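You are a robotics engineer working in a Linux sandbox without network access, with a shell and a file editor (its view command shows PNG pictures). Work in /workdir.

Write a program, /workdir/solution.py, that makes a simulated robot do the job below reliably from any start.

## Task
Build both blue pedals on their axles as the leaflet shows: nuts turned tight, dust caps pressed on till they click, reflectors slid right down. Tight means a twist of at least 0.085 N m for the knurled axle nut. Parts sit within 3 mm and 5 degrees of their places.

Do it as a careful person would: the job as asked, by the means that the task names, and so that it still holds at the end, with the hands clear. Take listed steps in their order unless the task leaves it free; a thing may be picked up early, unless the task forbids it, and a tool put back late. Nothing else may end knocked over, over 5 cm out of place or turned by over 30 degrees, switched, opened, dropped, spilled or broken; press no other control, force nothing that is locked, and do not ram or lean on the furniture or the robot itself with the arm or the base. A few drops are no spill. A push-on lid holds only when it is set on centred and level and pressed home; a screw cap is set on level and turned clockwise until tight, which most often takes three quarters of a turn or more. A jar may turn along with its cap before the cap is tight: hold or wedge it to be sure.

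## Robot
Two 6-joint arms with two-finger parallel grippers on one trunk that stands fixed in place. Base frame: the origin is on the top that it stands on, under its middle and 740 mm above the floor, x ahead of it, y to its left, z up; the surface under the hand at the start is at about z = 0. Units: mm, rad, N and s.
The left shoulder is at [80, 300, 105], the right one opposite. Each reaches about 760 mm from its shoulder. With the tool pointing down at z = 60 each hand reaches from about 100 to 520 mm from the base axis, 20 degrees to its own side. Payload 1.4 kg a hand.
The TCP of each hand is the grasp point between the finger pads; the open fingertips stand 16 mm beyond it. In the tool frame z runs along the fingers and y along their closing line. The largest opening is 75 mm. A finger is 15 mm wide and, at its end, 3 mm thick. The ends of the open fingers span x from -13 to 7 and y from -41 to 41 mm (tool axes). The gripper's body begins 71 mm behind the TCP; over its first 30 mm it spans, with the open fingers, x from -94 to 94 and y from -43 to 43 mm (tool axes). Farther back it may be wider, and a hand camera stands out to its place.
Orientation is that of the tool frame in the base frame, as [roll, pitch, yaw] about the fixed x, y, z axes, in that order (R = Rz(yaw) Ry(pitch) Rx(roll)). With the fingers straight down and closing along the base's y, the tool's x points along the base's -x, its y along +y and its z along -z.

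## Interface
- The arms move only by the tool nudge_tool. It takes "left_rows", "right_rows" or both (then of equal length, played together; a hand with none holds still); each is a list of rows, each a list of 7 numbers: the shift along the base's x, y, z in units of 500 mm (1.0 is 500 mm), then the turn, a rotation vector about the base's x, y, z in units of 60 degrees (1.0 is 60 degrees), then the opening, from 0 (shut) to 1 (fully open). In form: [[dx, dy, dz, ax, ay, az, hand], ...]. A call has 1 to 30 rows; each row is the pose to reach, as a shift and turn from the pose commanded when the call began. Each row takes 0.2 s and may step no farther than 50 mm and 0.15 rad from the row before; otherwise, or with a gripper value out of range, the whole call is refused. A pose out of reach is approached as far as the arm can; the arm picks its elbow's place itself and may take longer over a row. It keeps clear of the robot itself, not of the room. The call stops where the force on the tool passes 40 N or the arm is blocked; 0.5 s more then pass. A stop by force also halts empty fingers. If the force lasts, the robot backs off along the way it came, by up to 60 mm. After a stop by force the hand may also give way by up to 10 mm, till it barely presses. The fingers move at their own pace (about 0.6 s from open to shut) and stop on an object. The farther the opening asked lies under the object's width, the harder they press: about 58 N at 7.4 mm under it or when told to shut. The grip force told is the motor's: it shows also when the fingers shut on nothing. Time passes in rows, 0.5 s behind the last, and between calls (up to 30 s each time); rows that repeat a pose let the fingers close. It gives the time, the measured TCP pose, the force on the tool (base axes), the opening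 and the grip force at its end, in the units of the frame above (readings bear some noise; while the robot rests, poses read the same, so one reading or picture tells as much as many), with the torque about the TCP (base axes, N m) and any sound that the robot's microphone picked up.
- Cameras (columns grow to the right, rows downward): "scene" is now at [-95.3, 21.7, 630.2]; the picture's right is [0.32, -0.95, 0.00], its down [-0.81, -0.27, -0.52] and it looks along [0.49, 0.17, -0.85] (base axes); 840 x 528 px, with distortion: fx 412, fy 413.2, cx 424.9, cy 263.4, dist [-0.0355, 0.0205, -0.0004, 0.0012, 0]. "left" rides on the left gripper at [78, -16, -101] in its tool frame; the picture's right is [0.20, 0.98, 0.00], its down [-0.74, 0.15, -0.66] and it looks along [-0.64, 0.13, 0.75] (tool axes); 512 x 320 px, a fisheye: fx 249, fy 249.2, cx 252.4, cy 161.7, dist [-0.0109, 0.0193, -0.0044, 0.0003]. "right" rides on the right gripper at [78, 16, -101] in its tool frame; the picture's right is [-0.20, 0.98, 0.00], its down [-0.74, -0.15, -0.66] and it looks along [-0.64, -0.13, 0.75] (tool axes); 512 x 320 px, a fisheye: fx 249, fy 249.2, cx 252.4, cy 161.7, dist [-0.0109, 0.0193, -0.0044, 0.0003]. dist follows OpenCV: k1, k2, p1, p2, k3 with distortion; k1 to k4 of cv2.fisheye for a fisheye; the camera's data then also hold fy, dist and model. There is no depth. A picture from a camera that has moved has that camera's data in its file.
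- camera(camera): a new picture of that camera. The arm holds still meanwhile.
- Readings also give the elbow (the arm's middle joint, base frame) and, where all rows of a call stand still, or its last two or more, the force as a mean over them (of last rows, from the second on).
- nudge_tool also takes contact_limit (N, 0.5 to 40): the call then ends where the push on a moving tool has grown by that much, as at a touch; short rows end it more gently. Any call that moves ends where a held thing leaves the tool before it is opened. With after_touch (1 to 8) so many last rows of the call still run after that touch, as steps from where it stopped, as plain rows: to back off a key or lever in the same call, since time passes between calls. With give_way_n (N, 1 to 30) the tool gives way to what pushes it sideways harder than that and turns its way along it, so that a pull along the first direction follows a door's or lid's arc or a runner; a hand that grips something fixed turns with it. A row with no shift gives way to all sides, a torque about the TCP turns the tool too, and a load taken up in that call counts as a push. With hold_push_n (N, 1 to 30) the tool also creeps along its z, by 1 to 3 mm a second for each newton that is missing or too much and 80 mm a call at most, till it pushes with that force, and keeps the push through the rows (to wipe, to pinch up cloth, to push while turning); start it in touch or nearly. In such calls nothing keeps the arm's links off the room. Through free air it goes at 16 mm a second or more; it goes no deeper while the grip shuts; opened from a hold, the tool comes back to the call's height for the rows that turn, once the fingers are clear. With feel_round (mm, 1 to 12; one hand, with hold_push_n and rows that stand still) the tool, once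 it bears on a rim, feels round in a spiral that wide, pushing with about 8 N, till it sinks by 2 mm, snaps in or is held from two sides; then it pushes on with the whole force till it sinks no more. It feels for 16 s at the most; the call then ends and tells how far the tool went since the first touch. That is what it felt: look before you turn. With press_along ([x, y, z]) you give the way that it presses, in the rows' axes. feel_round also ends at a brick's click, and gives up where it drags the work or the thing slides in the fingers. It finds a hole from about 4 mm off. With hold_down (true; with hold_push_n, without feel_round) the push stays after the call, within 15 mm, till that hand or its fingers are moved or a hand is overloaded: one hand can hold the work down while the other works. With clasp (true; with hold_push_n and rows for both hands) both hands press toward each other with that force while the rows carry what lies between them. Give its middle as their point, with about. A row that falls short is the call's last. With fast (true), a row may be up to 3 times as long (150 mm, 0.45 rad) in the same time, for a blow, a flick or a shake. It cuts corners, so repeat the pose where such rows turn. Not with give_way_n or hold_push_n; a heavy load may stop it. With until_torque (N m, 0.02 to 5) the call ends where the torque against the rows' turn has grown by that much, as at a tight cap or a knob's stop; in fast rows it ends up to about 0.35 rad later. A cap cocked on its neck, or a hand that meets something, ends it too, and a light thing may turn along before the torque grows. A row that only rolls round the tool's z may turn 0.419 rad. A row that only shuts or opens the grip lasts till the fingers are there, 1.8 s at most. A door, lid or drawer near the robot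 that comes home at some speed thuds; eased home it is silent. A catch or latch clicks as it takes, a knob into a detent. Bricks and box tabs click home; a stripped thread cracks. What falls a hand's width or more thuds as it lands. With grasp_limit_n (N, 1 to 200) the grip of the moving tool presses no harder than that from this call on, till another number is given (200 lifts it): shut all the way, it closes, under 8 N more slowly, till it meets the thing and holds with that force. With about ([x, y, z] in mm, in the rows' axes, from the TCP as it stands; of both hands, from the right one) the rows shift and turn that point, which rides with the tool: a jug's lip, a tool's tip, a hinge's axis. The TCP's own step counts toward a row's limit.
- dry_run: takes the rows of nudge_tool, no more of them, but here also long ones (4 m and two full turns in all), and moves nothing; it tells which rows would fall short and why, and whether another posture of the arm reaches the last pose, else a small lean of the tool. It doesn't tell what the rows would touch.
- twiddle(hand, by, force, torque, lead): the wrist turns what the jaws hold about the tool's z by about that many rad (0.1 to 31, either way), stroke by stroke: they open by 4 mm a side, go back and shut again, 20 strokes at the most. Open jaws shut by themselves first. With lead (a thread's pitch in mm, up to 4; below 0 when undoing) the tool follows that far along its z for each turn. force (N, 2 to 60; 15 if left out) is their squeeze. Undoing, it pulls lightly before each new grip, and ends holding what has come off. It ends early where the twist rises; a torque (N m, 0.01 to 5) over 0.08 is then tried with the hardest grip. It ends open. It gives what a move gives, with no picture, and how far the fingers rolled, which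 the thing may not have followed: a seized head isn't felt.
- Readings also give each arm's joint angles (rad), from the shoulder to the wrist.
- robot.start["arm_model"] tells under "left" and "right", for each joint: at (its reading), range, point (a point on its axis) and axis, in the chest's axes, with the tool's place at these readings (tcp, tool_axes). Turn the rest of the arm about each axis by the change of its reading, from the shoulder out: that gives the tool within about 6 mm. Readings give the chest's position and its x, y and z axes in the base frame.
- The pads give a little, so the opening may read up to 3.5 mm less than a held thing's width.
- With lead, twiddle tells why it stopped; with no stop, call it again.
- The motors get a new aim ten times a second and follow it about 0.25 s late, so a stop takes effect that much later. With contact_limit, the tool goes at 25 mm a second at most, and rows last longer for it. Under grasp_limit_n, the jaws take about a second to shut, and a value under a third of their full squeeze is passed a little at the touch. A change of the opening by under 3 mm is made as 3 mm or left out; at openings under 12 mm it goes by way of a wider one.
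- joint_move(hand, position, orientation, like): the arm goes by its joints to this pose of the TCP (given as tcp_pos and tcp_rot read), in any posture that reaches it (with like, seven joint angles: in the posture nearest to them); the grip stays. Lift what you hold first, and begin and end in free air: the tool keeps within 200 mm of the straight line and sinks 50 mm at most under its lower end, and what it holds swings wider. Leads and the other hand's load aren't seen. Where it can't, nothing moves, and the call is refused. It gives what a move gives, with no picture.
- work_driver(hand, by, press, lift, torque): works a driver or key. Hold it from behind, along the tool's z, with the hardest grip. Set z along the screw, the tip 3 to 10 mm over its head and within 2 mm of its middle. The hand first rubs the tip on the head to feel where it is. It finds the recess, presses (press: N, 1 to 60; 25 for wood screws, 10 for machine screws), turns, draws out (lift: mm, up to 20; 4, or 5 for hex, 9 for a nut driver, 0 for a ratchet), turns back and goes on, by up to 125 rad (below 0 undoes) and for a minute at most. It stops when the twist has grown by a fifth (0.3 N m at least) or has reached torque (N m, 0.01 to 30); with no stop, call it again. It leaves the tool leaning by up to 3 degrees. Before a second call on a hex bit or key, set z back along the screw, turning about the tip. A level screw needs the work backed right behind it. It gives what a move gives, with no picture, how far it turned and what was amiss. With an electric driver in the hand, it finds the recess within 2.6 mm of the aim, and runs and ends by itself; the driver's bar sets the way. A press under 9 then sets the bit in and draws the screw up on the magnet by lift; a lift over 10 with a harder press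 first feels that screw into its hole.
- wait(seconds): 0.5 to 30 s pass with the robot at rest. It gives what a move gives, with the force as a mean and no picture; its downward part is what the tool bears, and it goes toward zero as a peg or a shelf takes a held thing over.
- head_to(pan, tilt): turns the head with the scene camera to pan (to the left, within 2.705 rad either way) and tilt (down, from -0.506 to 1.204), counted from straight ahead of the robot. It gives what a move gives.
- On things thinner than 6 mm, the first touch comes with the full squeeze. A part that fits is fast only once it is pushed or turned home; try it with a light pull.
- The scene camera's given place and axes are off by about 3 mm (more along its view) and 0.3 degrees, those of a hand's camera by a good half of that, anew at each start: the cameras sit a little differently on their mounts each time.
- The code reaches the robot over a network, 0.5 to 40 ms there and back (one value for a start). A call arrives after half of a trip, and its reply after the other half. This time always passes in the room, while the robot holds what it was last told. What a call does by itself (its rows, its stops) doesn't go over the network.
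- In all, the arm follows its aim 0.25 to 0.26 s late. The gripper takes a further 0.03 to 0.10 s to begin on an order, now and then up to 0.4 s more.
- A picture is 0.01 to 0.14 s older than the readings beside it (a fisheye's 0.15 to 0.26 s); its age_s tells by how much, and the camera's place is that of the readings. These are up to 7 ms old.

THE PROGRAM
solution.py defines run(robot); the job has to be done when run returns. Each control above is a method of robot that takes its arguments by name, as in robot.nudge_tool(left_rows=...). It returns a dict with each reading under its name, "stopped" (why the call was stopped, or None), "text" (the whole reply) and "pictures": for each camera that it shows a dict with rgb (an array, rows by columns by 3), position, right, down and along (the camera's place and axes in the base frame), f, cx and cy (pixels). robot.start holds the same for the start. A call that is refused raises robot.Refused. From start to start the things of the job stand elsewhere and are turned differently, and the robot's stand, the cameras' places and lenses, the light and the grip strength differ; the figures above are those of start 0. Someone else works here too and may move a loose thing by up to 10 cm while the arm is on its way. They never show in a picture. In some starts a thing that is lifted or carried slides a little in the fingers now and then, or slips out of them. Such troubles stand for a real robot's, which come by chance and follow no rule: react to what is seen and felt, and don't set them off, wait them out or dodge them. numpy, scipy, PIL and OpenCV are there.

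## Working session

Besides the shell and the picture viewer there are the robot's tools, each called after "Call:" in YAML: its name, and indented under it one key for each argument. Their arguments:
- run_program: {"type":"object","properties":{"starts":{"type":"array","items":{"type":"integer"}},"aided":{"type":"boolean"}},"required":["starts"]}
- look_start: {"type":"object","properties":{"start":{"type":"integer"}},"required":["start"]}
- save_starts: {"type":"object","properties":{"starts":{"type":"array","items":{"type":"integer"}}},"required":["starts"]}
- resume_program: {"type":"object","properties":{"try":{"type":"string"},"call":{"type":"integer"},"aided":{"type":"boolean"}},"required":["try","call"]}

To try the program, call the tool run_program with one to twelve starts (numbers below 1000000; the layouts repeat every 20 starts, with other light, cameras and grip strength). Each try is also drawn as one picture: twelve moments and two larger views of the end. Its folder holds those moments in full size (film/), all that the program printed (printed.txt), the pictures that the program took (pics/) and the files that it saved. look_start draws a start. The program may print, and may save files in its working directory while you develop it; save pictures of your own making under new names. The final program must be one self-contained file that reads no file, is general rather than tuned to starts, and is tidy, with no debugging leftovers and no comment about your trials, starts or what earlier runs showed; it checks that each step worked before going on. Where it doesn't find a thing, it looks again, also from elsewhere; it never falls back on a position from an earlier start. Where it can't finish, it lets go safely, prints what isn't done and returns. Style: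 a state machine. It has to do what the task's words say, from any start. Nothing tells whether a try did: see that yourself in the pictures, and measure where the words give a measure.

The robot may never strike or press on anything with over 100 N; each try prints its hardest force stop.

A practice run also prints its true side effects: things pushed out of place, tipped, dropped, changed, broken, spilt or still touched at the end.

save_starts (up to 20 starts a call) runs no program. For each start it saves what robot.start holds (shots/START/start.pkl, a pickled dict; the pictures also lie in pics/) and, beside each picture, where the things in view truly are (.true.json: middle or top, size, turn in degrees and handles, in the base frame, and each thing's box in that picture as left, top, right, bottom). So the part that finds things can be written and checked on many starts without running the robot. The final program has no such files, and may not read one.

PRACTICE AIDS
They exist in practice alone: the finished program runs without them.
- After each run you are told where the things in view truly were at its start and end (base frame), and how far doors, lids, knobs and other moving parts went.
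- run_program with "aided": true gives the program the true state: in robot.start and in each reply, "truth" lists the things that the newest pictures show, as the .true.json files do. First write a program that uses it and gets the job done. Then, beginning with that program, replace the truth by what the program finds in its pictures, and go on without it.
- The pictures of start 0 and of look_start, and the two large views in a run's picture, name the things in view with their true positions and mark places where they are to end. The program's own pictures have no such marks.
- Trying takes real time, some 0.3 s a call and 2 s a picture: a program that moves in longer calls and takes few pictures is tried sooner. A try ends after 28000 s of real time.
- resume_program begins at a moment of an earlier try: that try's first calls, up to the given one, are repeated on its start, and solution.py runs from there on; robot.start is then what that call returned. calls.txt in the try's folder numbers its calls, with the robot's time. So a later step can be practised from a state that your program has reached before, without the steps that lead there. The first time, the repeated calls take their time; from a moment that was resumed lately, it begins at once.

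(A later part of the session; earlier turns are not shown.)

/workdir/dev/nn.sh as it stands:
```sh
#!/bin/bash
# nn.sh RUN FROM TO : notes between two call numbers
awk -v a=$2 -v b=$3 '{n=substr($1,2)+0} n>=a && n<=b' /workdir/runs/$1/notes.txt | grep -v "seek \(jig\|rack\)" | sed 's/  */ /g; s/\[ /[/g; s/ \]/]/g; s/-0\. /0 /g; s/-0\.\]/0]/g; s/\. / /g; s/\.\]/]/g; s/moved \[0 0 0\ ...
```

Call:
run_program:
  starts: [204,170,171,172,173,174,175,176,177,178,179,164]
  aided: true

```text
start 204: the program ran to its end; ended at 1912 s after 1045 calls; force stops 0; side effects: none; picture: runs/027_start204/film.png
truly, at the start (base frame, mm): large red bearing middle [262.0, 185.0, 17.0], turned -94.0 degrees; pedal body middle [459.0, 126.0, 39.0], turned -91.0 degrees; small green bearing middle [266.0, 240.0, 17.0], turned -94.0 degrees; pedal reflector middle [258.0, 129.0, 37.0], turned -94.0 degrees; pedal reflector middle [255.0, 93.0, 37.0], turned -94.0 degrees; large red bearing middle [246.0, -35.0, 17.0], turned -94.0 degrees; pedal body middle [310.0, -183.0, 39.0], turned 77.0 degrees; small green bearing middle [242.0, -89.0, 17.0], turned -94.0 degrees; pedal reflector middle [253.0, 57.0, 37.0], turned -94.0 degrees; pedal reflector middle [250.0, 21.0, 37.0], turned -94.0 degrees; knurled axle nut middle [315.0, 5.0, 6.0], turned -155.0 degrees; pedal dust cap middle [444.0, 216.0, 11.0], turned 120.0 degrees; knurled axle nut middle [427.0, -99.0, 6.0], turned -74.0 degrees; pedal dust cap middle [402.0, -182.0, 11.0], turned -11.0 degrees; arbor spacer middle [425.0, -300.0, 6.0], turned -90.0 degrees; arbor spacer middle [315.0, -400.0, 77.0], turned -90.0 degrees
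truly, at the end (base frame, mm): pedal body middle [385.0, 130.0, 76.0], turned -90.0 degrees; pedal reflector middle [384.0, 93.0, 81.0], turned -91.0 degrees; pedal reflector middle [385.0, 167.0, 81.0], turned -90.0 degrees; pedal body middle [385.0, -10.0, 76.0], turned 89.0 degrees; pedal reflector middle [385.0, 27.0, 81.0], turned -91.0 degrees; pedal reflector middle [384.0, -47.0, 81.0], turned -91.0 degrees; pedal dust cap middle [385.0, 130.0, 126.0], turned 90.0 degrees; pedal dust cap middle [385.0, -10.0, 126.0], turned 20.0 degrees; arbor spacer middle [315.0, -400.0, 77.0], turned -90.0 degrees; steel wire wheel middle [315.0, -400.0, 65.0], turned -90.0 degrees; stripping disc middle [425.0, -380.0, 7.0], turned -90.0 degrees; brass wheel middle [275.0, -280.0, 6.0], turned -90.0 degrees; folded grey shorts middle [356.0, 510.0, 24.0], turned -89.0 degrees; arbor flange middle [425.0, -460.0, 5.0], turned -90.0 degrees; arbor spacer middle [425.0, -300.0, 6.0], turned -90.0 degrees; folded grey shorts middle [362.0, 516.0, 8.0], turned -91.0 degrees
Both pedals are built.
real 1966 s, cpu 99 s

start 170: the program ran to its end; ended at 622 s after 1638 calls; force stops 0; side effects: none; picture: runs/027_start170/film.png
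truly, at the start (base frame, mm): large red bearing middle [245.0, 244.0, 17.0], turned -88.0 degrees; pedal body middle [468.0, 285.0, 39.0], turned 4.0 degrees; small green bearing middle [244.0, 299.0, 17.0], turned -88.0 degrees; pedal reflector middle [247.0, 188.0, 37.0], turned -88.0 degrees; pedal reflector middle [249.0, 152.0, 37.0], turned -88.0 degrees; large red bearing middle [253.0, 24.0, 17.0], turned -88.0 degrees; pedal body middle [384.0, -177.0, 39.0], turned 158.0 degrees; small green bearing middle [255.0, -31.0, 17.0], turned -88.0 degrees; pedal reflector middle [250.0, 116.0, 37.0], turned -88.0 degrees; pedal reflector middle [251.0, 80.0, 37.0], turned -88.0 degrees; knurled axle nut middle [318.0, 156.0, 6.0], turned 6.0 degrees; pedal dust cap middle [334.0, 308.0, 11.0], turned -16.0 degrees; knurled axle nut middle [461.0, -114.0, 6.0], turned -93.0 degrees; pedal dust cap middle [246.0, -189.0, 11.0], turned 109.0 degrees; arbor spacer middle [425.0, -300.0, 6.0], turned -90.0 degrees; arbor spacer middle [315.0, -400.0, 77.0], turned -90.0 degrees
truly, at the end (base frame, mm): pedal body middle [385.0, -10.0, 76.0], turned -90.0 degrees; small green bearing middle [243.0, 299.0, 17.0], turned -88.0 degrees; pedal reflector middle [247.0, 188.0, 37.0], turned -88.0 degrees; pedal reflector middle [248.0, 152.0, 37.0], turned -88.0 degrees; pedal body middle [385.0, 130.0, 76.0], turned 90.0 degrees; small green bearing middle [255.0, -31.0, 17.0], turned -88.0 degrees; pedal reflector middle [250.0, 116.0, 37.0], turned -88.0 degrees; pedal reflector middle [251.0, 80.0, 37.0], turned -88.0 degrees; knurled axle nut middle [318.0, 156.0, 6.0], turned 6.0 degrees; pedal dust cap middle [334.0, 308.0, 11.0], turned -16.0 degrees; knurled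 axle nut middle [461.0, -114.0, 6.0], turned -93.0 degrees; pedal dust cap middle [246.0, -189.0, 11.0], turned 109.0 degrees; arbor spacer middle [315.0, -400.0, 77.0], turned -90.0 degrees; steel wire wheel middle [315.0, -400.0, 65.0], turned -90.0 degrees; arbor flange middle [315.0, -400.0, 55.0], turned -90.0 degrees; folded grey shorts middle [356.0, 510.0, 24.0], turned -89.0 degrees
Both pedals are built.
real 822 s, cpu 73 s

start 171: the program ran to its end; ended at 705 s after 540 calls; force stops 0; side effects: none; picture: runs/027_start171/film.png
truly, at the start (base frame, mm): large red bearing middle [170.0, 31.0, 17.0], turned -90.0 degrees; pedal body middle [397.0, 156.0, 39.0], turned 141.0 degrees; small green bearing middle [170.0, 86.0, 17.0], turned -90.0 degrees; pedal reflector middle [170.0, -25.0, 37.0], turned -90.0 degrees; pedal reflector middle [169.0, -61.0, 37.0], turned -90.0 degrees; large red bearing middle [169.0, -189.0, 17.0], turned -90.0 degrees; pedal body middle [430.0, -193.0, 39.0], turned 107.0 degrees; small green bearing middle [168.0, -244.0, 17.0], turned -90.0 degrees; pedal reflector middle [169.0, -97.0, 37.0], turned -90.0 degrees; pedal reflector middle [169.0, -133.0, 37.0], turned -90.0 degrees; knurled axle nut middle [235.0, 78.0, 6.0], turned -49.0 degrees; pedal dust cap middle [254.0, 165.0, 11.0], turned -165.0 degrees; knurled axle nut middle [260.0, -176.0, 6.0], turned 147.0 degrees; pedal dust cap middle [327.0, -272.0, 11.0], turned -169.0 degrees; arbor spacer middle [375.0, -400.0, 6.0], turned -90.0 degrees; folded grey shorts middle [306.0, 410.0, 24.0], turned -89.0 degrees
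truly, at the end (base frame, mm): pedal body middle [335.0, 30.0, 76.0], turned 90.0 degrees; small green bearing middle [170.0, 86.0, 17.0], turned -90.0 degrees; pedal reflector middle [170.0, -25.0, 37.0], turned -90.0 degrees; pedal reflector middle [169.0, -61.0, 37.0], turned -90.0 degrees; pedal body middle [335.0, -110.0, 76.0], turned 90.0 degrees; small green bearing middle [168.0, -244.0, 17.0], turned -90.0 degrees; pedal reflector middle [169.0, -97.0, 37.0], turned -90.0 degrees; pedal reflector middle [169.0, -133.0, 37.0], turned -90.0 degrees; knurled axle nut middle [235.0, 78.0, 6.0], turned -49.0 degrees; pedal dust cap middle [254.0, 165.0, 11.0], turned -165.0 degrees; knurled axle nut middle [260.0, -176.0, 6.0], turned 147.0 degrees; pedal dust cap middle [327.0, -272.0, 11.0], turned -169.0 degrees; arbor spacer middle [265.0, -500.0, 77.0], turned -90.0 degrees; folded grey shorts middle [306.0, 410.0, 24.0], turned -89.0 degrees; steel wire wheel middle [265.0, -500.0, 65.0], turned -90.0 degrees; folded grey shorts middle [312.0, 416.0, 8.0], turned -91.0 degrees
approach: the body is not where it was
approach: the body is not where it was
approach: the body is not where it was
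approach: the body is not where it was
approach: the body is not where it was
approach: the body is not where it was
Both pedals are built.
real 839 s, cpu 124 s

start 172: the program crashed; ended at 54 s after 65 calls; force stops 0; side effects: none; picture: runs/027_start172/film.png
truly, at the start (base frame, mm): large red bearing middle [260.0, 170.0, 17.0], turned -90.0 degrees; pedal body middle [127.0, 172.0, 39.0], turned -119.0 degrees; small green bearing middle [260.0, 225.0, 17.0], turned -90.0 degrees; pedal reflector middle [260.0, 114.0, 37.0], turned -90.0 degrees; pedal reflector middle [260.0, 78.0, 37.0], turned -90.0 degrees; large red bearing middle [260.0, -50.0, 17.0], turned -90.0 degrees; pedal body middle [466.0, 31.0, 39.0], turned 162.0 degrees; small green bearing middle [260.0, -105.0, 17.0], turned -90.0 degrees; pedal reflector middle [260.0, 42.0, 37.0], turned -90.0 degrees; pedal reflector middle [260.0, 6.0, 37.0], turned -90.0 degrees; knurled axle nut middle [359.0, 291.0, 6.0], turned -92.0 degrees; pedal dust cap middle [315.0, 203.0, 11.0], turned 121.0 degrees; knurled axle nut middle [405.0, -98.0, 6.0], turned -23.0 degrees; pedal dust cap middle [404.0, -164.0, 11.0], turned -7.0 degrees; arbor spacer middle [425.0, -300.0, 6.0], turned -90.0 degrees; arbor spacer middle [315.0, -400.0, 77.0], turned -90.0 degrees
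truly, at the end (base frame, mm): large red bearing middle [260.0, 170.0, 17.0], turned -90.0 degrees; pedal body middle [127.0, 172.0, 39.0], turned -119.0 degrees; small green bearing middle [260.0, 225.0, 17.0], turned -90.0 degrees; pedal reflector middle [260.0, 114.0, 37.0], turned -90.0 degrees; pedal reflector middle [260.0, 78.0, 37.0], turned -90.0 degrees; large red bearing middle [260.0, -50.0, 17.0], turned -90.0 degrees; pedal body middle [466.0, 31.0, 39.0], turned 162.0 degrees; small green bearing middle [260.0, -105.0, 17.0], turned -90.0 degrees; pedal reflector middle [260.0, 42.0, 37.0], turned -90.0 degrees; pedal reflector middle [260.0, 6.0, 37.0], turned -90.0 degrees; knurled axle nut middle [359.0, 291.0, 6.0], turned -92.0 degrees; pedal dust cap middle [315.0, 203.0, 11.0], turned 121.0 degrees; pedal dust cap middle [404.0, -164.0, 11.0], turned -7.0 degrees; pedal parts board middle [260.0, 60.0, 12.0], turned -90.0 degrees; folded grey shorts middle [356.0, 510.0, 24.0], turned -89.0 degrees; folded grey shorts middle [362.0, 516.0, 8.0], turned -91.0 degrees
real 63 s, cpu 9 s
Traceback (most recent call last):
  File "solution.py", line 2089, in run
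    try: main(r) if 'main' in globals() else _run(r)
         ~~~~^^^
  File "solution.py", line 2117, in main
    knock(job, w.known('body')[n % 2], rng); job.run()
    ~~~~~^^^^^^^^^^^^^^^^^^^^^^^^^^^^^^^^^^
  File "solution.py", line 2108, in knock
    _, hand, poses = best; job.work_with(hand); hand.travel(hand.joints(poses[0], w.joints_for(hand.side, poses[0])), 0); hand.look()
                                                ~~~~~~~~~~~^^^^^^^^^^^^^^^^^^^^^^^^^^^^^^^^^^^^^^^^^^^^^^^^^^^^^^^^^^^^^
  File "solution.py", line 1216, in travel
    ways = self.follow(path or [goal], opening)[1]
           ~~~~~~~~~~~^^^^^^^^^^^^^^^^^^^^^^^^^
  File "solution.py", line 1147, in follow
    return self.send(commands + commands[-1:] * rest, opening), ways
           ~~~~~~~~~^^^^^^^^^^^^^^^^^^^^^^^^^^^^^^^^^^^^^^^^^^
  File "solution.py", line 1117, in send
    raise Trouble(reply["stopped"] or "the arm fell short")
<run_path>.Trouble: the arm fell short

start 173: the program ran to its end; ended at 485 s after 417 calls; force stops 0; side effects: none; picture: runs/027_start173/film.png
truly, at the start (base frame, mm): large red bearing middle [227.0, 192.0, 17.0], turned -92.0 degrees; pedal body middle [468.0, 137.0, 39.0], turned -134.0 degrees; small green bearing middle [230.0, 247.0, 17.0], turned -92.0 degrees; pedal reflector middle [225.0, 136.0, 37.0], turned -92.0 degrees; pedal reflector middle [224.0, 100.0, 37.0], turned -92.0 degrees; large red bearing middle [218.0, -28.0, 17.0], turned -92.0 degrees; pedal body middle [215.0, -200.0, 39.0], turned -18.0 degrees; small green bearing middle [216.0, -83.0, 17.0], turned -92.0 degrees; pedal reflector middle [222.0, 64.0, 37.0], turned -92.0 degrees; pedal reflector middle [221.0, 28.0, 37.0], turned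 -92.0 degrees; knurled axle nut middle [381.0, 286.0, 6.0], turned -91.0 degrees; pedal dust cap middle [287.0, 267.0, 11.0], turned -89.0 degrees; knurled axle nut middle [313.0, -79.0, 6.0], turned 21.0 degrees; pedal dust cap middle [423.0, -121.0, 11.0], turned 45.0 degrees; arbor spacer middle [425.0, -300.0, 6.0], turned -90.0 degrees; arbor spacer middle [315.0, -400.0, 77.0], turned -90.0 degrees
truly, at the end (base frame, mm): pedal body middle [385.0, -10.0, 76.0], turned -90.0 degrees; small green bearing middle [230.0, 247.0, 17.0], turned -92.0 degrees; pedal reflector middle [225.0, 136.0, 37.0], turned -92.0 degrees; pedal reflector middle [224.0, 100.0, 37.0], turned -92.0 degrees; pedal body middle [385.0, 130.0, 76.0], turned 90.0 degrees; small green bearing middle [216.0, -83.0, 17.0], turned -92.0 degrees; pedal reflector middle [222.0, 64.0, 37.0], turned -92.0 degrees; pedal reflector middle [221.0, 28.0, 37.0], turned -92.0 degrees; knurled axle nut middle [381.0, 286.0, 6.0], turned -91.0 degrees; pedal dust cap middle [287.0, 267.0, 11.0], turned -89.0 degrees; knurled axle nut middle [313.0, -79.0, 6.0], turned 21.0 degrees; pedal dust cap middle [423.0, -121.0, 11.0], turned 45.0 degrees; arbor spacer middle [315.0, -400.0, 77.0], turned -90.0 degrees; steel wire wheel middle [315.0, -400.0, 65.0], turned -90.0 degrees; folded grey shorts middle [356.0, 510.0, 24.0], turned -89.0 degrees; stripping disc middle [425.0, -380.0, 7.0], turned -90.0 degrees
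Both pedals are built.
real 589 s, cpu 50 s

start 174: the program ran to its end; ended at 529 s after 503 calls; force stops 0; side effects: none; picture: runs/027_start174/film.png
truly, at the start (base frame, mm): large red bearing middle [180.0, 77.0, 17.0], turned -88.0 degrees; pedal body middle [319.0, 189.0, 39.0], turned -108.0 degrees; small green bearing middle [178.0, 131.0, 17.0], turned -88.0 degrees; pedal reflector middle [182.0, 21.0, 37.0], turned -88.0 degrees; pedal reflector middle [183.0, -15.0, 37.0], turned -88.0 degrees; large red bearing middle [188.0, -143.0, 17.0], turned -88.0 degrees; pedal body middle [406.0, -76.0, 39.0], turned -82.0 degrees; small green bearing middle [190.0, -198.0, 17.0], turned -88.0 degrees; pedal reflector middle [185.0, -51.0, 37.0], turned -88.0 degrees; pedal reflector middle [186.0, -87.0, 37.0], turned -88.0 degrees; knurled axle nut middle [255.0, 43.0, 6.0], turned 69.0 degrees; pedal dust cap middle [407.0, 222.0, 11.0], turned 159.0 degrees; knurled axle nut middle [251.0, -12.0, 6.0], turned 57.0 degrees; pedal dust cap middle [264.0, -183.0, 11.0], turned 179.0 degrees; arbor spacer middle [375.0, -350.0, 6.0], turned -90.0 degrees; stripping disc middle [375.0, -430.0, 7.0], turned -90.0 degrees
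truly, at the end (base frame, mm): large red bearing middle [335.0, -60.0, 38.0], turned -119.0 degrees; pedal body middle [335.0, 80.0, 76.0], turned -90.0 degrees; small green bearing middle [178.0, 131.0, 17.0], turned -88.0 degrees; pedal reflector middle [182.0, 21.0, 37.0], turned -88.0 degrees; pedal reflector middle [183.0, -15.0, 37.0], turned -88.0 degrees; pedal body middle [436.0, -70.0, 14.0], turned -84.0 degrees; small green bearing middle [191.0, -198.0, 17.0], turned -88.0 degrees; pedal reflector middle [185.0, -51.0, 37.0], turned -88.0 degrees; pedal reflector middle [186.0, -87.0, 37.0], turned -88.0 degrees; knurled axle nut middle [255.0, 43.0, 6.0], turned 69.0 degrees; pedal dust cap middle [407.0, 222.0, 11.0], turned 159.0 degrees; knurled axle nut middle [251.0, -12.0, 6.0], turned 57.0 degrees; pedal dust cap middle [264.0, -183.0, 11.0], turned 179.0 degrees; arbor spacer middle [265.0, -450.0, 77.0], turned -90.0 degrees; steel wire wheel middle [265.0, -450.0, 65.0], turned -90.0 degrees; arbor flange middle [265.0, -450.0, 55.0], turned -90.0 degrees
choose: no hand can stand the body up
choose: no hand can stand the body up
choose: no hand can stand the body up
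choose: no hand can stand the body up
choose: no hand can stand the body up
choose: no hand can stand the body up
choose: no hand can stand the body up
choose: no hand can stand the body up
choose: no hand can stand the body up
choose: no hand can stand the body up
choose: no hand can stand the body up
choose: no hand can stand the body up
choose: no hand can stand the body up
choose: no hand can stand the body up
choose: no hand can stand the body up
choose: no hand can stand the body up
choose: no hand can stand the body up
choose: no hand can stand the body up
choose: no hand can stand the body up
choose: no hand can stand the body up
choose: no hand can stand the body up
choose: no hand can stand the body up
choose: no hand can stand the body up
choose: no hand can stand the body up
Not done: body
real 626 s, cpu 117 s

start 175: the program ran to its end; ended at 573 s after 273 calls; force stops 0; side effects: none; picture: runs/027_start175/film.png
truly, at the start (base frame, mm): large red bearing middle [260.0, 166.0, 17.0], turned -80.0 degrees; pedal body middle [449.0, 174.0, 39.0], turned 131.0 degrees; small green bearing middle [250.0, 221.0, 17.0], turned -80.0 degrees; pedal reflector middle [270.0, 111.0, 37.0], turned -80.0 degrees; pedal reflector middle [277.0, 76.0, 37.0], turned -80.0 degrees; large red bearing middle [299.0, -50.0, 17.0], turned -80.0 degrees; pedal body middle [421.0, -171.0, 39.0], turned -149.0 degrees; small green bearing middle [309.0, -104.0, 17.0], turned -80.0 degrees; pedal reflector middle [283.0, 40.0, 37.0], turned -80.0 degrees; pedal reflector middle [289.0, 5.0, 37.0], turned -80.0 degrees; knurled axle nut middle [380.0, 232.0, 6.0], turned -64.0 degrees; pedal dust cap middle [366.0, 298.0, 11.0], turned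 -72.0 degrees; knurled axle nut middle [481.0, -50.0, 6.0], turned 120.0 degrees; pedal dust cap middle [229.0, -208.0, 11.0], turned 51.0 degrees; arbor spacer middle [425.0, -300.0, 6.0], turned -90.0 degrees; arbor spacer middle [315.0, -400.0, 77.0], turned -90.0 degrees
truly, at the end (base frame, mm): pedal body middle [385.0, 130.0, 76.0], turned 90.0 degrees; small green bearing middle [250.0, 221.0, 17.0], turned -80.0 degrees; pedal reflector middle [270.0, 111.0, 37.0], turned -80.0 degrees; pedal reflector middle [276.0, 76.0, 37.0], turned -80.0 degrees; pedal body middle [385.0, -10.0, 76.0], turned -89.0 degrees; small green bearing middle [309.0, -104.0, 17.0], turned -80.0 degrees; pedal reflector middle [283.0, 41.0, 37.0], turned -80.0 degrees; pedal reflector middle [289.0, 5.0, 37.0], turned -80.0 degrees; knurled axle nut middle [380.0, 232.0, 6.0], turned -64.0 degrees; pedal dust cap middle [366.0, 298.0, 11.0], turned -72.0 degrees; knurled axle nut middle [481.0, -50.0, 6.0], turned 120.0 degrees; pedal dust cap middle [229.0, -208.0, 11.0], turned 51.0 degrees; arbor spacer middle [315.0, -400.0, 77.0], turned -90.0 degrees; steel wire wheel middle [315.0, -400.0, 65.0], turned -90.0 degrees; arbor flange middle [315.0, -400.0, 55.0], turned -90.0 degrees; folded grey shorts middle [356.0, 510.0, 24.0], turned -89.0 degrees
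Both pedals are built.
real 662 s, cpu 57 s

start 176: the program ran to its end; ended at 424 s after 541 calls; force stops 0; side effects: none; picture: runs/027_start176/film.png
truly, at the start (base frame, mm): large red bearing middle [260.0, 170.0, 17.0], turned -90.0 degrees; pedal body middle [133.0, 144.0, 39.0], turned -169.0 degrees; small green bearing middle [260.0, 225.0, 17.0], turned -90.0 degrees; pedal reflector middle [260.0, 114.0, 37.0], turned -90.0 degrees; pedal reflector middle [260.0, 78.0, 37.0], turned -90.0 degrees; large red bearing middle [260.0, -50.0, 17.0], turned -90.0 degrees; pedal body middle [428.0, -224.0, 39.0], turned 102.0 degrees; small green bearing middle [260.0, -105.0, 17.0], turned -90.0 degrees; pedal reflector middle [260.0, 42.0, 37.0], turned -90.0 degrees; pedal reflector middle [260.0, 6.0, 37.0], turned -90.0 degrees; knurled axle nut middle [315.0, 56.0, 6.0], turned -22.0 degrees; pedal dust cap middle [285.0, 308.0, 11.0], turned -76.0 degrees; knurled axle nut middle [321.0, -87.0, 6.0], turned -145.0 degrees; pedal dust cap middle [336.0, -139.0, 11.0], turned -24.0 degrees; arbor spacer middle [425.0, -300.0, 6.0], turned -90.0 degrees; arbor spacer middle [315.0, -400.0, 77.0], turned -90.0 degrees
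truly, at the end (base frame, mm): pedal body middle [385.0, 130.0, 76.0], turned -90.0 degrees; small green bearing middle [260.0, 225.0, 17.0], turned -90.0 degrees; pedal reflector middle [260.0, 114.0, 37.0], turned -90.0 degrees; pedal reflector middle [260.0, 78.0, 37.0], turned -90.0 degrees; pedal body middle [385.0, -10.0, 76.0], turned 90.0 degrees; small green bearing middle [260.0, -105.0, 17.0], turned -90.0 degrees; pedal reflector middle [260.0, 42.0, 37.0], turned -90.0 degrees; pedal reflector middle [260.0, 6.0, 37.0], turned -90.0 degrees; knurled axle nut middle [315.0, 56.0, 6.0], turned -22.0 degrees; pedal dust cap middle [285.0, 308.0, 11.0], turned -76.0 degrees; knurled axle nut middle [321.0, -87.0, 6.0], turned -145.0 degrees; pedal dust cap middle [336.0, -139.0, 11.0], turned -24.0 degrees; arbor spacer middle [315.0, -400.0, 77.0], turned -90.0 degrees; steel wire wheel middle [315.0, -400.0, 65.0], turned -90.0 degrees; arbor flange middle [315.0, -400.0, 55.0], turned -90.0 degrees; folded grey shorts middle [356.0, 510.0, 24.0], turned -89.0 degrees
Both pedals are built.
real 529 s, cpu 53 s

start 177: the program ran to its end; ended at 533 s after 350 calls; force stops 0; side effects: none; picture: runs/027_start177/film.png
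truly, at the start (base frame, mm): large red bearing middle [260.0, 120.0, 17.0], turned -90.0 degrees; pedal body middle [165.0, 90.0, 39.0], turned -87.0 degrees; small green bearing middle [260.0, 175.0, 17.0], turned -90.0 degrees; pedal reflector middle [260.0, 64.0, 37.0], turned -90.0 degrees; pedal reflector middle [260.0, 28.0, 37.0], turned -90.0 degrees; large red bearing middle [260.0, -100.0, 17.0], turned -90.0 degrees; pedal body middle [464.0, -37.0, 39.0], turned 104.0 degrees; small green bearing middle [260.0, -155.0, 17.0], turned -90.0 degrees; pedal reflector middle [260.0, -8.0, 37.0], turned -90.0 degrees; pedal reflector middle [260.0, -44.0, 37.0], turned -90.0 degrees; knurled axle nut middle [339.0, 264.0, 6.0], turned -30.0 degrees; pedal dust cap middle [394.0, 206.0, 11.0], turned -125.0 degrees; knurled axle nut middle [341.0, -142.0, 6.0], turned -59.0 degrees; pedal dust cap middle [473.0, -261.0, 11.0], turned 126.0 degrees; arbor spacer middle [425.0, -350.0, 6.0], turned -90.0 degrees; brass wheel middle [275.0, -330.0, 6.0], turned -90.0 degrees
truly, at the end (base frame, mm): pedal body middle [385.0, 80.0, 76.0], turned -90.0 degrees; small green bearing middle [260.0, 175.0, 17.0], turned -90.0 degrees; pedal reflector middle [260.0, 64.0, 37.0], turned -90.0 degrees; pedal reflector middle [260.0, 28.0, 37.0], turned -90.0 degrees; large red bearing middle [385.0, -60.0, 38.0], turned -90.0 degrees; pedal body middle [385.0, -60.0, 76.0], turned 90.0 degrees; small green bearing middle [260.0, -155.0, 17.0], turned -90.0 degrees; pedal reflector middle [260.0, -8.0, 37.0], turned -90.0 degrees; pedal reflector middle [260.0, -44.0, 37.0], turned -90.0 degrees; knurled axle nut middle [339.0, 264.0, 6.0], turned -30.0 degrees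; pedal dust cap middle [394.0, 206.0, 11.0], turned -125.0 degrees; knurled axle nut middle [341.0, -142.0, 6.0], turned -59.0 degrees; pedal dust cap middle [473.0, -261.0, 11.0], turned 126.0 degrees; arbor spacer middle [315.0, -450.0, 77.0], turned -90.0 degrees; steel wire wheel middle [315.0, -450.0, 65.0], turned -90.0 degrees; arbor flange middle [315.0, -450.0, 55.0], turned -90.0 degrees
Both pedals are built.
real 636 s, cpu 58 s

start 178: the program ran to its end; ended at 461 s after 626 calls; force stops 0; side effects: none; picture: runs/027_start178/film.png
truly, at the start (base frame, mm): large red bearing middle [281.0, 136.0, 17.0], turned -96.0 degrees; pedal body middle [456.0, 119.0, 39.0], turned -128.0 degrees; small green bearing middle [286.0, 190.0, 17.0], turned -96.0 degrees; pedal reflector middle [275.0, 80.0, 37.0], turned -96.0 degrees; pedal reflector middle [271.0, 44.0, 37.0], turned -96.0 degrees; large red bearing middle [258.0, -83.0, 17.0], turned -96.0 degrees; pedal body middle [132.0, 74.0, 39.0], turned -20.0 degrees; small green bearing middle [252.0, -138.0, 17.0], turned -96.0 degrees; pedal reflector middle [267.0, 8.0, 37.0], turned -96.0 degrees; pedal reflector middle [264.0, -28.0, 37.0], turned -96.0 degrees; knurled axle nut middle [341.0, 252.0, 6.0], turned -172.0 degrees; pedal dust cap middle [400.0, 264.0, 11.0], turned -92.0 degrees; knurled axle nut middle [398.0, -131.0, 6.0], turned 56.0 degrees; pedal dust cap middle [414.0, -213.0, 11.0], turned 14.0 degrees; arbor spacer middle [425.0, -300.0, 6.0], turned -90.0 degrees; arbor spacer middle [315.0, -400.0, 77.0], turned -90.0 degrees
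truly, at the end (base frame, mm): pedal body middle [385.0, 130.0, 76.0], turned -90.0 degrees; small green bearing middle [286.0, 190.0, 17.0], turned -96.0 degrees; pedal reflector middle [275.0, 80.0, 37.0], turned -96.0 degrees; pedal reflector middle [271.0, 44.0, 37.0], turned -96.0 degrees; large red bearing middle [385.0, -10.0, 38.0], turned -105.0 degrees; pedal body middle [385.0, -10.0, 76.0], turned -90.0 degrees; small green bearing middle [252.0, -138.0, 17.0], turned -96.0 degrees; pedal reflector middle [267.0, 8.0, 37.0], turned -96.0 degrees; pedal reflector middle [264.0, -28.0, 37.0], turned -96.0 degrees; knurled axle nut middle [341.0, 252.0, 6.0], turned -172.0 degrees; pedal dust cap middle [400.0, 264.0, 11.0], turned -92.0 degrees; knurled axle nut middle [398.0, -131.0, 6.0], turned 56.0 degrees; pedal dust cap middle [414.0, -213.0, 11.0], turned 14.0 degrees; arbor spacer middle [315.0, -400.0, 77.0], turned -90.0 degrees; steel wire wheel middle [315.0, -400.0, 65.0], turned -90.0 degrees; folded grey shorts middle [356.0, 510.0, 24.0], turned -89.0 degrees
Both pedals are built.
real 584 s, cpu 56 s

start 179: the program crashed; ended at 46 s after 20 calls; force stops 0; side effects: none; picture: runs/027_start179/film.png
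truly, at the start (base frame, mm): large red bearing middle [246.0, 214.0, 17.0], turned -87.0 degrees; pedal body middle [452.0, 145.0, 39.0], turned -87.0 degrees; small green bearing middle [243.0, 269.0, 17.0], turned -87.0 degrees; pedal reflector middle [250.0, 158.0, 37.0], turned -87.0 degrees; pedal reflector middle [252.0, 122.0, 37.0], turned -87.0 degrees; large red bearing middle [259.0, -6.0, 17.0], turned -87.0 degrees; pedal body middle [180.0, -127.0, 39.0], turned -81.0 degrees; small green bearing middle [262.0, -61.0, 17.0], turned -87.0 degrees; pedal reflector middle [254.0, 86.0, 37.0], turned -87.0 degrees; pedal reflector middle [256.0, 50.0, 37.0], turned -87.0 degrees; knurled axle nut middle [320.0, 101.0, 6.0], turned 83.0 degrees; pedal dust cap middle [408.0, 273.0, 11.0], turned 64.0 degrees; knurled axle nut middle [307.0, 45.0, 6.0], turned 104.0 degrees; pedal dust cap middle [413.0, -211.0, 11.0], turned -154.0 degrees; arbor spacer middle [425.0, -300.0, 6.0], turned -90.0 degrees; arbor spacer middle [315.0, -400.0, 77.0], turned -90.0 degrees
truly, at the end (base frame, mm): large red bearing middle [246.0, 214.0, 17.0], turned -87.0 degrees; pedal body middle [452.0, 145.0, 39.0], turned -87.0 degrees; small green bearing middle [243.0, 269.0, 17.0], turned -87.0 degrees; pedal reflector middle [250.0, 158.0, 37.0], turned -87.0 degrees; pedal reflector middle [252.0, 122.0, 37.0], turned -87.0 degrees; large red bearing middle [259.0, -6.0, 17.0], turned -87.0 degrees; pedal body middle [180.0, -127.0, 39.0], turned -81.0 degrees; small green bearing middle [262.0, -61.0, 17.0], turned -87.0 degrees; pedal reflector middle [254.0, 86.0, 37.0], turned -87.0 degrees; pedal reflector middle [256.0, 50.0, 37.0], turned -87.0 degrees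; knurled axle nut middle [320.0, 101.0, 6.0], turned 83.0 degrees; pedal dust cap middle [408.0, 273.0, 11.0], turned 64.0 degrees; knurled axle nut middle [307.0, 45.0, 6.0], turned 104.0 degrees; pedal dust cap middle [413.0, -211.0, 11.0], turned -154.0 degrees; folded grey shorts middle [356.0, 510.0, 24.0], turned -89.0 degrees; pedal parts board middle [253.0, 104.0, 12.0], turned -87.0 degrees
real 52 s, cpu 8 s
Traceback (most recent call last):
  File "solution.py", line 2089, in run
    try: main(r) if 'main' in globals() else _run(r)
         ~~~~^^^
  File "solution.py", line 2117, in main
    knock(job, w.known('body')[n % 2], rng); job.run()
               ~~~~~~~~~~~~~~~^^^^^^^
IndexError: list index out of range

start 164: the program ran to its end; ended at 486 s after 413 calls; force stops 0; side effects: none; picture: runs/027_start164/film.png
truly, at the start (base frame, mm): large red bearing middle [262.0, 185.0, 17.0], turned -94.0 degrees; pedal body middle [459.0, 126.0, 39.0], turned -91.0 degrees; small green bearing middle [266.0, 240.0, 17.0], turned -94.0 degrees; pedal reflector middle [258.0, 129.0, 37.0], turned -94.0 degrees; pedal reflector middle [255.0, 93.0, 37.0], turned -94.0 degrees; large red bearing middle [246.0, -35.0, 17.0], turned -94.0 degrees; pedal body middle [310.0, -183.0, 39.0], turned 77.0 degrees; small green bearing middle [242.0, -89.0, 17.0], turned -94.0 degrees; pedal reflector middle [253.0, 57.0, 37.0], turned -94.0 degrees; pedal reflector middle [250.0, 21.0, 37.0], turned -94.0 degrees; knurled axle nut middle [315.0, 5.0, 6.0], turned -155.0 degrees; pedal dust cap middle [444.0, 216.0, 11.0], turned 120.0 degrees; knurled axle nut middle [427.0, -99.0, 6.0], turned -74.0 degrees; pedal dust cap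 middle [402.0, -182.0, 11.0], turned -11.0 degrees; arbor spacer middle [425.0, -300.0, 6.0], turned -90.0 degrees; arbor spacer middle [315.0, -400.0, 77.0], turned -90.0 degrees
truly, at the end (base frame, mm): pedal body middle [385.0, 130.0, 76.0], turned -90.0 degrees; small green bearing middle [266.0, 240.0, 17.0], turned -94.0 degrees; pedal reflector middle [258.0, 129.0, 37.0], turned -94.0 degrees; pedal reflector middle [255.0, 93.0, 37.0], turned -94.0 degrees; large red bearing middle [385.0, -10.0, 38.0], turned -105.0 degrees; pedal body middle [385.0, -10.0, 76.0], turned 90.0 degrees; small green bearing middle [242.0, -89.0, 17.0], turned -94.0 degrees; pedal reflector middle [253.0, 57.0, 37.0], turned -94.0 degrees; pedal reflector middle [250.0, 21.0, 37.0], turned -94.0 degrees; knurled axle nut middle [315.0, 5.0, 6.0], turned -155.0 degrees; pedal dust cap middle [444.0, 216.0, 11.0], turned 120.0 degrees; knurled axle nut middle [427.0, -99.0, 6.0], turned -74.0 degrees; pedal dust cap middle [402.0, -182.0, 11.0], turned -11.0 degrees; arbor spacer middle [315.0, -400.0, 77.0], turned -90.0 degrees; steel wire wheel middle [315.0, -400.0, 65.0], turned -90.0 degrees; arbor flange middle [315.0, -400.0, 55.0], turned -90.0 degrees
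Both pedals are built.
real 608 s, cpu 58 s
```

```bash
cd /workdir && for s in 204 170 171 173 174 175 176 177 178 164; do echo "--- $s: $(grep -c '== stand_up' runs/027_start$s/notes.txt) stand_up; $(grep 'KNOCKED\|== stand_up\|XX\|== search' runs/027_start$s/notes.txt | head -12 | cut -c1-70 | tr '\n' '|')"; done
```

```text
--- 204: 0 stand_up; 
--- 170: 1 stand_up; #25 KNOCKED [ 387.6 -178.7   -0. ] 0.8145801751171797|#269 == stand_up |
--- 171: 4 stand_up; #26 KNOCKED [396.4 161.1   0. ] 0.43212790012540575|#385 == stand_up |#404    XX Trouble('the body is not where it was')|#412    XX Trouble('the body is not where it was')|#418 == stand_up |#436    XX Trouble('the body is not where it was')|#445    XX Trouble('the body is not where it was')|#452 == stand_up |#469    XX Trouble('the body is not where it was')|#477    XX Trouble('the body is not where it was')|#483 == stand_up |
--- 173: 1 stand_up; #26 KNOCKED [471.2 132.8  -0. ] 1.5233620815778768|#349 == stand_up |
--- 174: 0 stand_up; #25 KNOCKED [406.6 -69.7  -0. ] 1.4602566724769992|
--- 175: 1 stand_up; #26 KNOCKED [448.4 170.7  -0. ] 1.4307375027192302|#191 == stand_up |
--- 176: 1 stand_up; #76 KNOCKED [130.7 145.2   0. ] 0.8805249829003348|#365 == stand_up |
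--- 177: 1 stand_up; #25 KNOCKED [465.2 -39.3  -0. ] 2.576495680200622|#262 == stand_up |
--- 178: 1 stand_up; #126 KNOCKED [133.8  76.   -0. ] 0.7128969833461254|#385 == stand_up |
--- 164: 1 stand_up; #25 KNOCKED [ 308.2 -181.2   -0. ] 0.39958671122563255|#339 == stand_up |
```

```bash
cd /workdir && dev/nn.sh 027_start171 385 420 190; echo ......; dev/nn.sh 027_start171 483 520 190 | head -40; grep -n "take body" runs/027_start204/notes.txt
```

```text
#385 seek cap seen 0.96/0.97 at [328.7 -268.5 0] true-est [-1.7 -3.5 0.5] z [0.0, 21.0] tilt 0 est 0.0
#385 seek cap seen 0.84/0.84 at [252.6 168.4 0] true-est [1.4 -3.4 0.5] z [0.0, 21.0] tilt 0 est 0.0
#385 seek nut seen 0.96/0.97 at [234.5 81.3 0] true-est [0.5 -3.3 0.5] z [0.0, 11.0] tilt 0 est 0.0
#385 seek nut seen 0.93/0.95 at [260.6 -173.4 0] true-est [-0.6 -2.6 0.5] z [0.0, 11.0] tilt 0 est 0.0
#385 == stand_up 
#387 seek body seen 0.70/0.70 at [402.9 181.6 16.5] moved [0.1 0 0.1] [0.1 0 0.1] true-est [1.9 -3.7 -1.3] z [-3.0, 32.0] tilt 91 est 91.7
#392 glide to z 26.3 miss [1 1.1 0.3] F [-0.1, 1.2, 2.2] w 40.7
#394 glide to z 78.6 miss [-0.1 -0.5 -0.6] F [1.3, 1.9, -3.0] w 27.0
#395 glide to z 92.2 miss [-0.2 0.2 -1.2] F [6.6, -1.0, -0.4] w 27.0
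#396 glide to z 86.2 miss [-0.7 0.5 1.1] F [4.0, 0.3, 2.8] w 27.0
#396 open [-0.04, 0.12, 0.06] grip 6.7 27.0
#398 == survey 
#402 seek cap seen 0.97/0.98 at [328.7 -268.5 0] true-est [-1.7 -3.5 0.5] z [0.0, 21.0] tilt 0 est 0.0
#402 seek cap seen 0.84/0.84 at [252.7 168.4 0] true-est [1.3 -3.4 0.5] z [0.0, 21.0] tilt 0 est 0.0
#402 seek nut seen 0.96/0.97 at [234.5 81.3 0] true-est [0.5 -3.3 0.5] z [0.0, 11.0] tilt 0 est 0.0
#402 seek nut seen 0.93/0.95 at [260.6 -173.3 0] true-est [-0.6 -2.7 0.5] z [0.0, 11.0] tilt 0 est 0.0
#402 seek body UNSEEN 0.21/0.25 at [408.7 186.7 0] true-est [10.3 4.3 -25] z [-2.0, 31.0] tilt 91 est 0.0
#402 == approach body left cost 1.3 lean 24 -135 -135 from [408.7 186.7 0]
#404 seek body UNSEEN 0.11/0.15 at [408.7 186.7 0] true-est [10.3 4.3 -25] z [-2.0, 31.0] tilt 91 est 0.0
#404 XX Trouble('the body is not where it was')
#404 == recover 
#404 open None grip 0.0 39.9
#406 == survey 
#410 seek cap seen 0.96/0.96 at [328.6 -268.5 0] true-est [-1.6 -3.5 0.5] z [0.0, 21.0] tilt 0 est 0.0
#410 seek cap seen 0.83/0.83 at [252.8 168.5 0] true-est [1.2 -3.5 0.5] z [0.0, 21.0] tilt 0 est 0.0
#410 seek nut seen 0.96/0.97 at [234.6 81.3 0] true-est [0.4 -3.3 0.5] z [0.0, 11.0] tilt 0 est 0.0
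#410 seek nut seen 0.94/0.95 at [260.6 -173.3 0] true-est [-0.6 -2.7 0.5] z [0.0, 11.0] tilt 0 est 0.0
#410 seek body UNSEEN 0.13/0.21 at [408.7 186.7 0] true-est [10.3 4.3 -25] z [-2.0, 31.0] tilt 91 est 0.0
#410 == approach body left cost 1.9 lean 30 -105 -105 from [408.7 186.7 0]
#412 seek body UNSEEN 0.11/0.12 at [408.7 186.7 0] true-est [10.3 4.3 -25] z [-2.0, 31.0] tilt 91 est 0.0
#412 XX Trouble('the body is not where it was')
#412 == recover 
#412 open None grip 0.0 39.9
#414 == survey 
#418 seek cap seen 0.97/0.97 at [328.6 -268.5 0] true-est [-1.6 -3.5 0.5] z [0.0, 21.0] tilt 0 est 0.0
#418 seek cap seen 0.83/0.83 at [252.8 168.5 0] true-est [1.2 -3.5 0.5] z [0.0, 21.0] tilt 0 est 0.0
#418 seek nut seen 0.96/0.97 at [234.6 81.4 0] true-est [0.4 -3.4 0.5] z [0.0, 11.0] tilt 0 est 0.0
#418 seek nut seen 0.94/0.95 at [260.6 -173.3 0] true-est [-0.6 -2.7 0.5] z [0.0, 11.0] tilt 0 est 0.0
#418 == stand_up 
#420 seek body seen 0.76/0.77 at [386.1 171.3 16.7] moved [-1.4 -0.3 2] [-0.3 0.3 -0.3] true-est [2 -4 -1.5] z [-2.0, 31.0] tilt 91 est 91.8
......
#483 seek cap seen 0.96/0.97 at [328.5 -268.5 0] true-est [-1.5 -3.5 0.5] z [0.0, 21.0] tilt 0 est 0.0
#483 seek cap seen 0.83/0.83 at [253 168.6 0] true-est [1 -3.6 0.5] z [0.0, 21.0] tilt 0 est 0.0
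#483 seek nut seen 0.97/0.97 at [234.7 81.4 0] true-est [0.3 -3.4 0.5] z [0.0, 11.0] tilt 0 est 0.0
#483 seek nut seen 0.95/0.95 at [260.6 -173.3 0] true-est [-0.6 -2.7 0.5] z [0.0, 11.0] tilt 0 est 0.0
#483 == stand_up 
#485 seek body seen 0.61/0.63 at [353.9 148.9 16.9] moved [-2.5 -1 3.8] [-0.4 0.5 -0.1] true-est [1.3 -3.1 -1.8] z [-3.0, 32.0] tilt 91 est 91.6
#488 glide to z 26.2 miss [-0.8 0.1 0] F [-0.5, 0.1, 2.3] w 39.9
#490 glide to z 78.3 miss [0.7 0.5 -1.2] F [1.3, 0.2, -3.9] w 27.0
#491 glide to z 91.6 miss [1 1.9 -2.4] F [4.1, -0.1, -0.4] w 27.0
#492 glide to z 85.6 miss [1.8 1.2 2.6] F [5.3, 0.5, 5.4] w 27.0
#492 open [0.1, 0.07, -0.06] grip 6.9 27.0
#494 == survey 
#498 seek cap seen 0.96/0.97 at [328.5 -268.5 0] true-est [-1.5 -3.5 0.5] z [0.0, 21.0] tilt 0 est 0.0
#498 seek cap seen 0.82/0.82 at [253 168.6 0] true-est [1 -3.6 0.5] z [0.0, 21.0] tilt 0 est 0.0
#498 seek nut seen 0.97/0.97 at [234.8 81.4 0] true-est [0.2 -3.4 0.5] z [0.0, 11.0] tilt 0 est 0.0
#498 seek nut seen 0.94/0.95 at [260.6 -173.3 0] true-est [-0.6 -2.7 0.5] z [0.0, 11.0] tilt 0 est 0.0
#498 seek body seen 0.80/0.79 at [346.5 140.3 0] moved [-14.8 -15.7 0] [0 0 0] true-est [-2.5 -7.3 0] z [0.0, 78.0] tilt 0 est 0.0
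#498 == approach body left cost 1.8 lean 30 -165 -165 from [346.5 140.3 0]
#500 seek body seen 0.66/0.66 at [346.6 140.3 0] moved [0.1 0.1 0] [0 0 0] true-est [-2.6 -7.3 0] z [0.0, 78.0] tilt 0 est 0.0
#503 seek body seen 0.66/0.66 at [346.6 140.4 0] true-est [-2.6 -7.4 0] z [0.0, 78.0] tilt 0 est 0.0
#503 == grasp 
#504 glide to z 83.9 miss [0.8 0.9 1.8] F [0.1, 0.0, 2.6] w 39.9
#505 glide to z 82.9 miss [0.8 0.4 2.6] F [-1.1, 0.9, 2.4] w 39.9
#507 take body 0.65 at [346.7 140.4 0.2] moved [0.1 0.1 0.2] w 25.6 59.9 true-est [-2.8 -7.4 -0.2] z [0.0, 78.0] tilt 0 est 0.3
#509 seek body seen 0.66/0.67 at [341.6 143.4 28.1] true-est [-2.5 -6.9 0] z [27.0, 107.0] tilt 2 est 1.6
#509 == bring 
#511 seek body seen 0.61/0.63 at [335.7 40.1 138.4] true-est [-3.1 -6.4 0.6] z [138.0, 218.0] tilt 1 est 1.2
#511 == align 
#520 seek body seen 0.61/0.63 at [336.7 36.6 130.4] true-est [-2.8 -6.5 0.6] z [130.0, 209.0] tilt 0 est 0.2
50:#184    take body 0.70 at [456.5 127.3   0.1] moved [-0.3  0.3  0.2] w 26.5 50.3 true-est [ 2.5 -1.2 -0.1] z [0.0, 78.0] tilt 0 est 0.1
78:#229    take body 0.75 at [ 308.9 -181.8   -0.2] moved [ 0.3 -0.1 -0.2] w 25.8 50.9 true-est [ 1.1 -1.3  0.2] z [0.0, 78.0] tilt 0 est 0.1
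```

```bash
cd /workdir && for s in 170 173 175 176 177 178 164; do n=$(grep '== stand_up' runs/027_start$s/notes.txt | head -1 | sed 's/#\([0-9]*\).*/\1/'); echo "--- $s"; dev/nn.sh 027_start$s $((n+1)) $((n+40)) 170 | grep "body\|open\|glide" | head -9 | grep -v approach; done; grep -h "SHUT\|UP 85\|WAIT\|DOWN" runs/026_start16*/notes.txt | cut -c1-200 | head -40
```

```text
--- 170
#271 seek body seen 0.55/0.59 at [382.5 -195.2 15.4] moved [0.6 -0.4 -1.6] [-0.6 0.6 -0.2] true-est [-3.8 1.1 -0.5] z [-3.0, 32.0] tilt 91 est 91.4
#278 glide to z 25.9 miss [-1.4 -1.5 2.2] F [0.0, -0.4, 3.8] w 40.9
#280 glide to z 78.4 miss [0.4 -0.8 -0.3] F [-3.9, -3.3, -2.2] w 27.0
#281 glide to z 92.2 miss [-1.1 -0.3 -1.4] F [-4.3, -1.9, -3.6] w 27.0
#282 glide to z 86.2 miss [-0.6 -0.7 4.4] F [1.5, 2.4, 5.5] w 27.0
#282 open [-0.07, 0.06, -0.01] grip 5.2 27.0
#288 seek body UNSEEN 0.20/0.15 at [376.9 -202.2 0] true-est [12.1 21.2 0] z [0.0, 78.0] tilt 0 est 0.0
--- 173
#351 seek body seen 0.59/0.60 at [493.1 145 16.9] moved [-2.1 -0.7 2.6] [-1.3 0.4 -0.5] true-est [-4 4.8 -0.2] z [-3.0, 50.0] tilt 79 est 79.3
#359 glide to z 40.9 miss [1.7 1.2 1.9] F [5.6, 1.3, 0.6] w 40.3
#361 glide to z 86.0 miss [-0.5 0.7 -1.8] F [-6.7, 1.5, -2.9] w 26.9
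#362 glide to z 92.1 miss [-1.2 -2.8 -0.7] F [-7.3, 2.6, -1.8] w 26.9
#363 glide to z 86.1 miss [-0.5 -2.1 5.7] F [4.9, -3.1, 0.4] w 26.9
#363 open [-0.05, 0.12, -0.04] grip 6.5 26.9
#369 seek body seen 0.64/0.64 at [491.7 137.9 0] moved [5.9 -8.8 0] [0 0 -21.8] true-est [-2.7 2.1 0] z [0.0, 78.0] tilt 0 est 0.0
#371 seek body seen 0.74/0.74 at [491.9 138.1 0] moved [0.2 0.1 0] [0 0 0] true-est [-2.9 1.9 0] z [0.0, 78.0] tilt 0 est 0.0
--- 175
#193 seek body seen 0.74/0.74 at [441.6 192.2 16.6] moved [2 0.9 -2.4] [0.1 -0.2 -0.2] true-est [1.4 3.6 -1] z [-3.0, 32.0] tilt 91 est 92.2
#200 glide to z 24.5 miss [2 0.7 5.2] F [-0.3, -0.1, 4.8] w 40.7
#202 glide to z 77.5 miss [-0.7 1.1 -0.4] F [-0.3, 0.8, -3.8] w 26.0
#203 glide to z 91.5 miss [0.5 -0.4 2.1] F [0.3, 0.9, -3.2] w 26.0
#204 glide to z 85.5 miss [1.2 1.5 5.2] F [0.0, 1.0, 3.4] w 26.0
#204 open [-0.1, 0.06, -0.04] grip 6.5 26.0
#210 seek body seen 0.69/0.69 at [435.7 183.7 0] moved [-14.6 -13.6 0] [0 0 13.8] true-est [-2.7 0.3 0] z [0.0, 78.0] tilt 0 est 0.0
#212 seek body seen 0.77/0.78 at [435.4 183.7 0] moved [-0.3 0 0] [0 0 -0.3] true-est [-2.4 0.3 0] z [0.0, 78.0] tilt 0 est 0.0
--- 176
#367 seek body seen 0.74/0.75 at [131.4 125.9 16.4] moved [1.7 0.9 -4.2] [0.9 -0.6 0.1] true-est [3 -1.7 -1.5] z [-3.0, 32.0] tilt 91 est 91.3
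#370 glide to z 26.5 miss [-0.2 -0.4 0.6] F [-0.5, -0.5, 1.9] w 40.5
#372 glide to z 78.6 miss [0.2 0.1 -1.9] F [-1.3, -0.5, -3.2] w 27.0
#373 glide to z 91.9 miss [0.7 0.1 -1] F [-0.3, -4.4, 0.3] w 26.8
#374 glide to z 85.9 miss [0.3 0.4 2] F [1.5, -2.6, 4.5] w 26.8
#374 open [0.02, -0.06, -0.02] grip 6.4 26.8
#380 seek body seen 0.77/0.77 at [132.7 123.6 0] true-est [2.3 0.4 0] z [0.0, 78.0] tilt 0 est 0.0
--- 177
#264 seek body seen 0.62/0.70 at [470.2 -36.1 11.8] moved [-1.3 -0.2 2] [-1.3 4.4 -0.6] true-est [-1.5 2.9 -1.2] z [-1.0, 66.0] tilt 60 est 56.8
#274 glide to z 64.3 miss [-0.2 0.3 4] F [7.4, 6.8, 1.0] w 40.8
#276 glide to z 93.8 miss [-1.4 -1.3 -1.6] F [8.0, 6.5, 0.7] w 26.0
#277 glide to z 91.1 miss [0.5 -1.7 2.2] F [6.9, 4.8, 1.5] w 26.0
#278 glide to z 85.1 miss [4.4 1.6 5.4] F [5.0, 2.4, 3.5] w 26.2
#278 open [-0.14, 0.08, 0.04] grip 8.8 26.2
#284 seek body seen 0.65/0.65 at [463.1 -39.7 0] moved [-18.3 -6.1 0] [0 0 6] true-est [-5.1 0.7 0] z [0.0, 78.0] tilt 0 est 0.0
#286 seek body seen 0.80/0.80 at [463 -39.7 0] moved [-0.1 0 0] [0 0 -0.3] true-est [-5 0.7 0] z [0.0, 78.0] tilt 0 est 0.0
--- 178
#388 seek body seen 0.56/0.59 at [135 88.1 16.8] moved [-1.3 -0.5 3.2] [-0.1 0.3 -0.1] true-est [-1.5 -1.5 -1.6] z [-3.0, 32.0] tilt 91 est 91.7
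#391 glide to z 26.4 miss [0.5 -0.2 2.6] F [3.2, 9.6, 1.0] w 40.7
#393 glide to z 78.6 miss [0.4 -1 -1.2] F [2.3, 8.5, 2.9] w 27.0
#394 glide to z 92.1 miss [0.4 0.1 -0.9] F [2.0, 8.0, 1.1] w 27.0
#395 glide to z 86.1 miss [1.1 3.3 2.2] F [1.4, 7.2, 5.9] w 27.0
#395 open [-0.1, 0.06, 0.01] grip 6.4 27.0
#401 seek body UNSEEN 0.10/0.11 at [139.9 98.7 0] true-est [-18.9 -31.7 0] z [0.0, 78.0] tilt 0 est 0.0
--- 164
#341 seek body seen 0.60/0.61 at [290 -175.3 15.6] moved [-0.2 0.3 0] [0 0.4 0] true-est [1.9 -2.2 -1.1] z [-3.0, 32.0] tilt 91 est 90.8
#346 glide to z 26.7 miss [-0.6 -0.4 2.7] F [-0.4, -0.9, 5.2] w 39.7
#348 glide to z 78.8 miss [-0.1 -0.5 -0.4] F [-3.7, -0.6, -2.1] w 27.0
#349 glide to z 92.2 miss [-1.2 -0.2 -0.5] F [-4.0, -0.6, -3.5] w 27.0
#350 glide to z 86.2 miss [-1.4 -0.3 3.9] F [-0.1, 1.0, 3.2] w 27.0
#350 open [0.01, 0.12, 0.01] grip 5.9 27.0
#356 seek body UNSEEN 0.14/0.23 at [280.6 -176.1 0] true-est [29.4 1.1 0] z [0.0, 78.0] tilt 0 est 0.0
#358 seek body seen 0.81/0.81 at [307.8 -173.3 0] moved [0 0 0] [0 0 -0.1] true-est [2.2 -1.7 0] z [0.0, 78.0] tilt 0 est 0.0
#184 SHUT 5.0 26.9 5.9 [([297.0, 309.0, 39.0], 0), ([149.0, -88.0, 14.0], 91)]
#192 UP 85 25.9 5.5 [ 163.2 -121.2  112.5] [([297.0, 309.0, 39.0], 0), ([159.0, -123.0, 60.0], 3)]
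#194 WAIT None [([297.0, 309.0, 39.0], 0), ([159.0, -123.0, 60.0], 3)]
#196 WAIT None [([297.0, 309.0, 39.0], 0), ([159.0, -123.0, 60.0], 3)]
#198 WAIT None [([297.0, 309.0, 39.0], 0), ([159.0, -123.0, 60.0], 3)]
#202 DOWN [([297.0, 309.0, 39.0], 0), ([155.0, -123.0, 39.0], 0)]
#59 SHUT 3.0 27.0 5.0 [([418.0, 260.0, 39.0], 0), ([414.0, -83.0, 14.0], 91)]
#67 UP 85 26.6 4.0 [420.9 -53.4 107. ] [([418.0, 260.0, 39.0], 0), ([424.0, -51.0, 54.0], 0)]
#69 WAIT None [([418.0, 260.0, 39.0], 0), ([424.0, -51.0, 54.0], 0)]
#71 WAIT None [([418.0, 260.0, 39.0], 0), ([424.0, -51.0, 54.0], 0)]
#73 WAIT None [([418.0, 260.0, 39.0], 0), ([424.0, -51.0, 54.0], 0)]
#77 DOWN [([418.0, 260.0, 39.0], 0), ([423.0, -51.0, 39.0], 0)]
```

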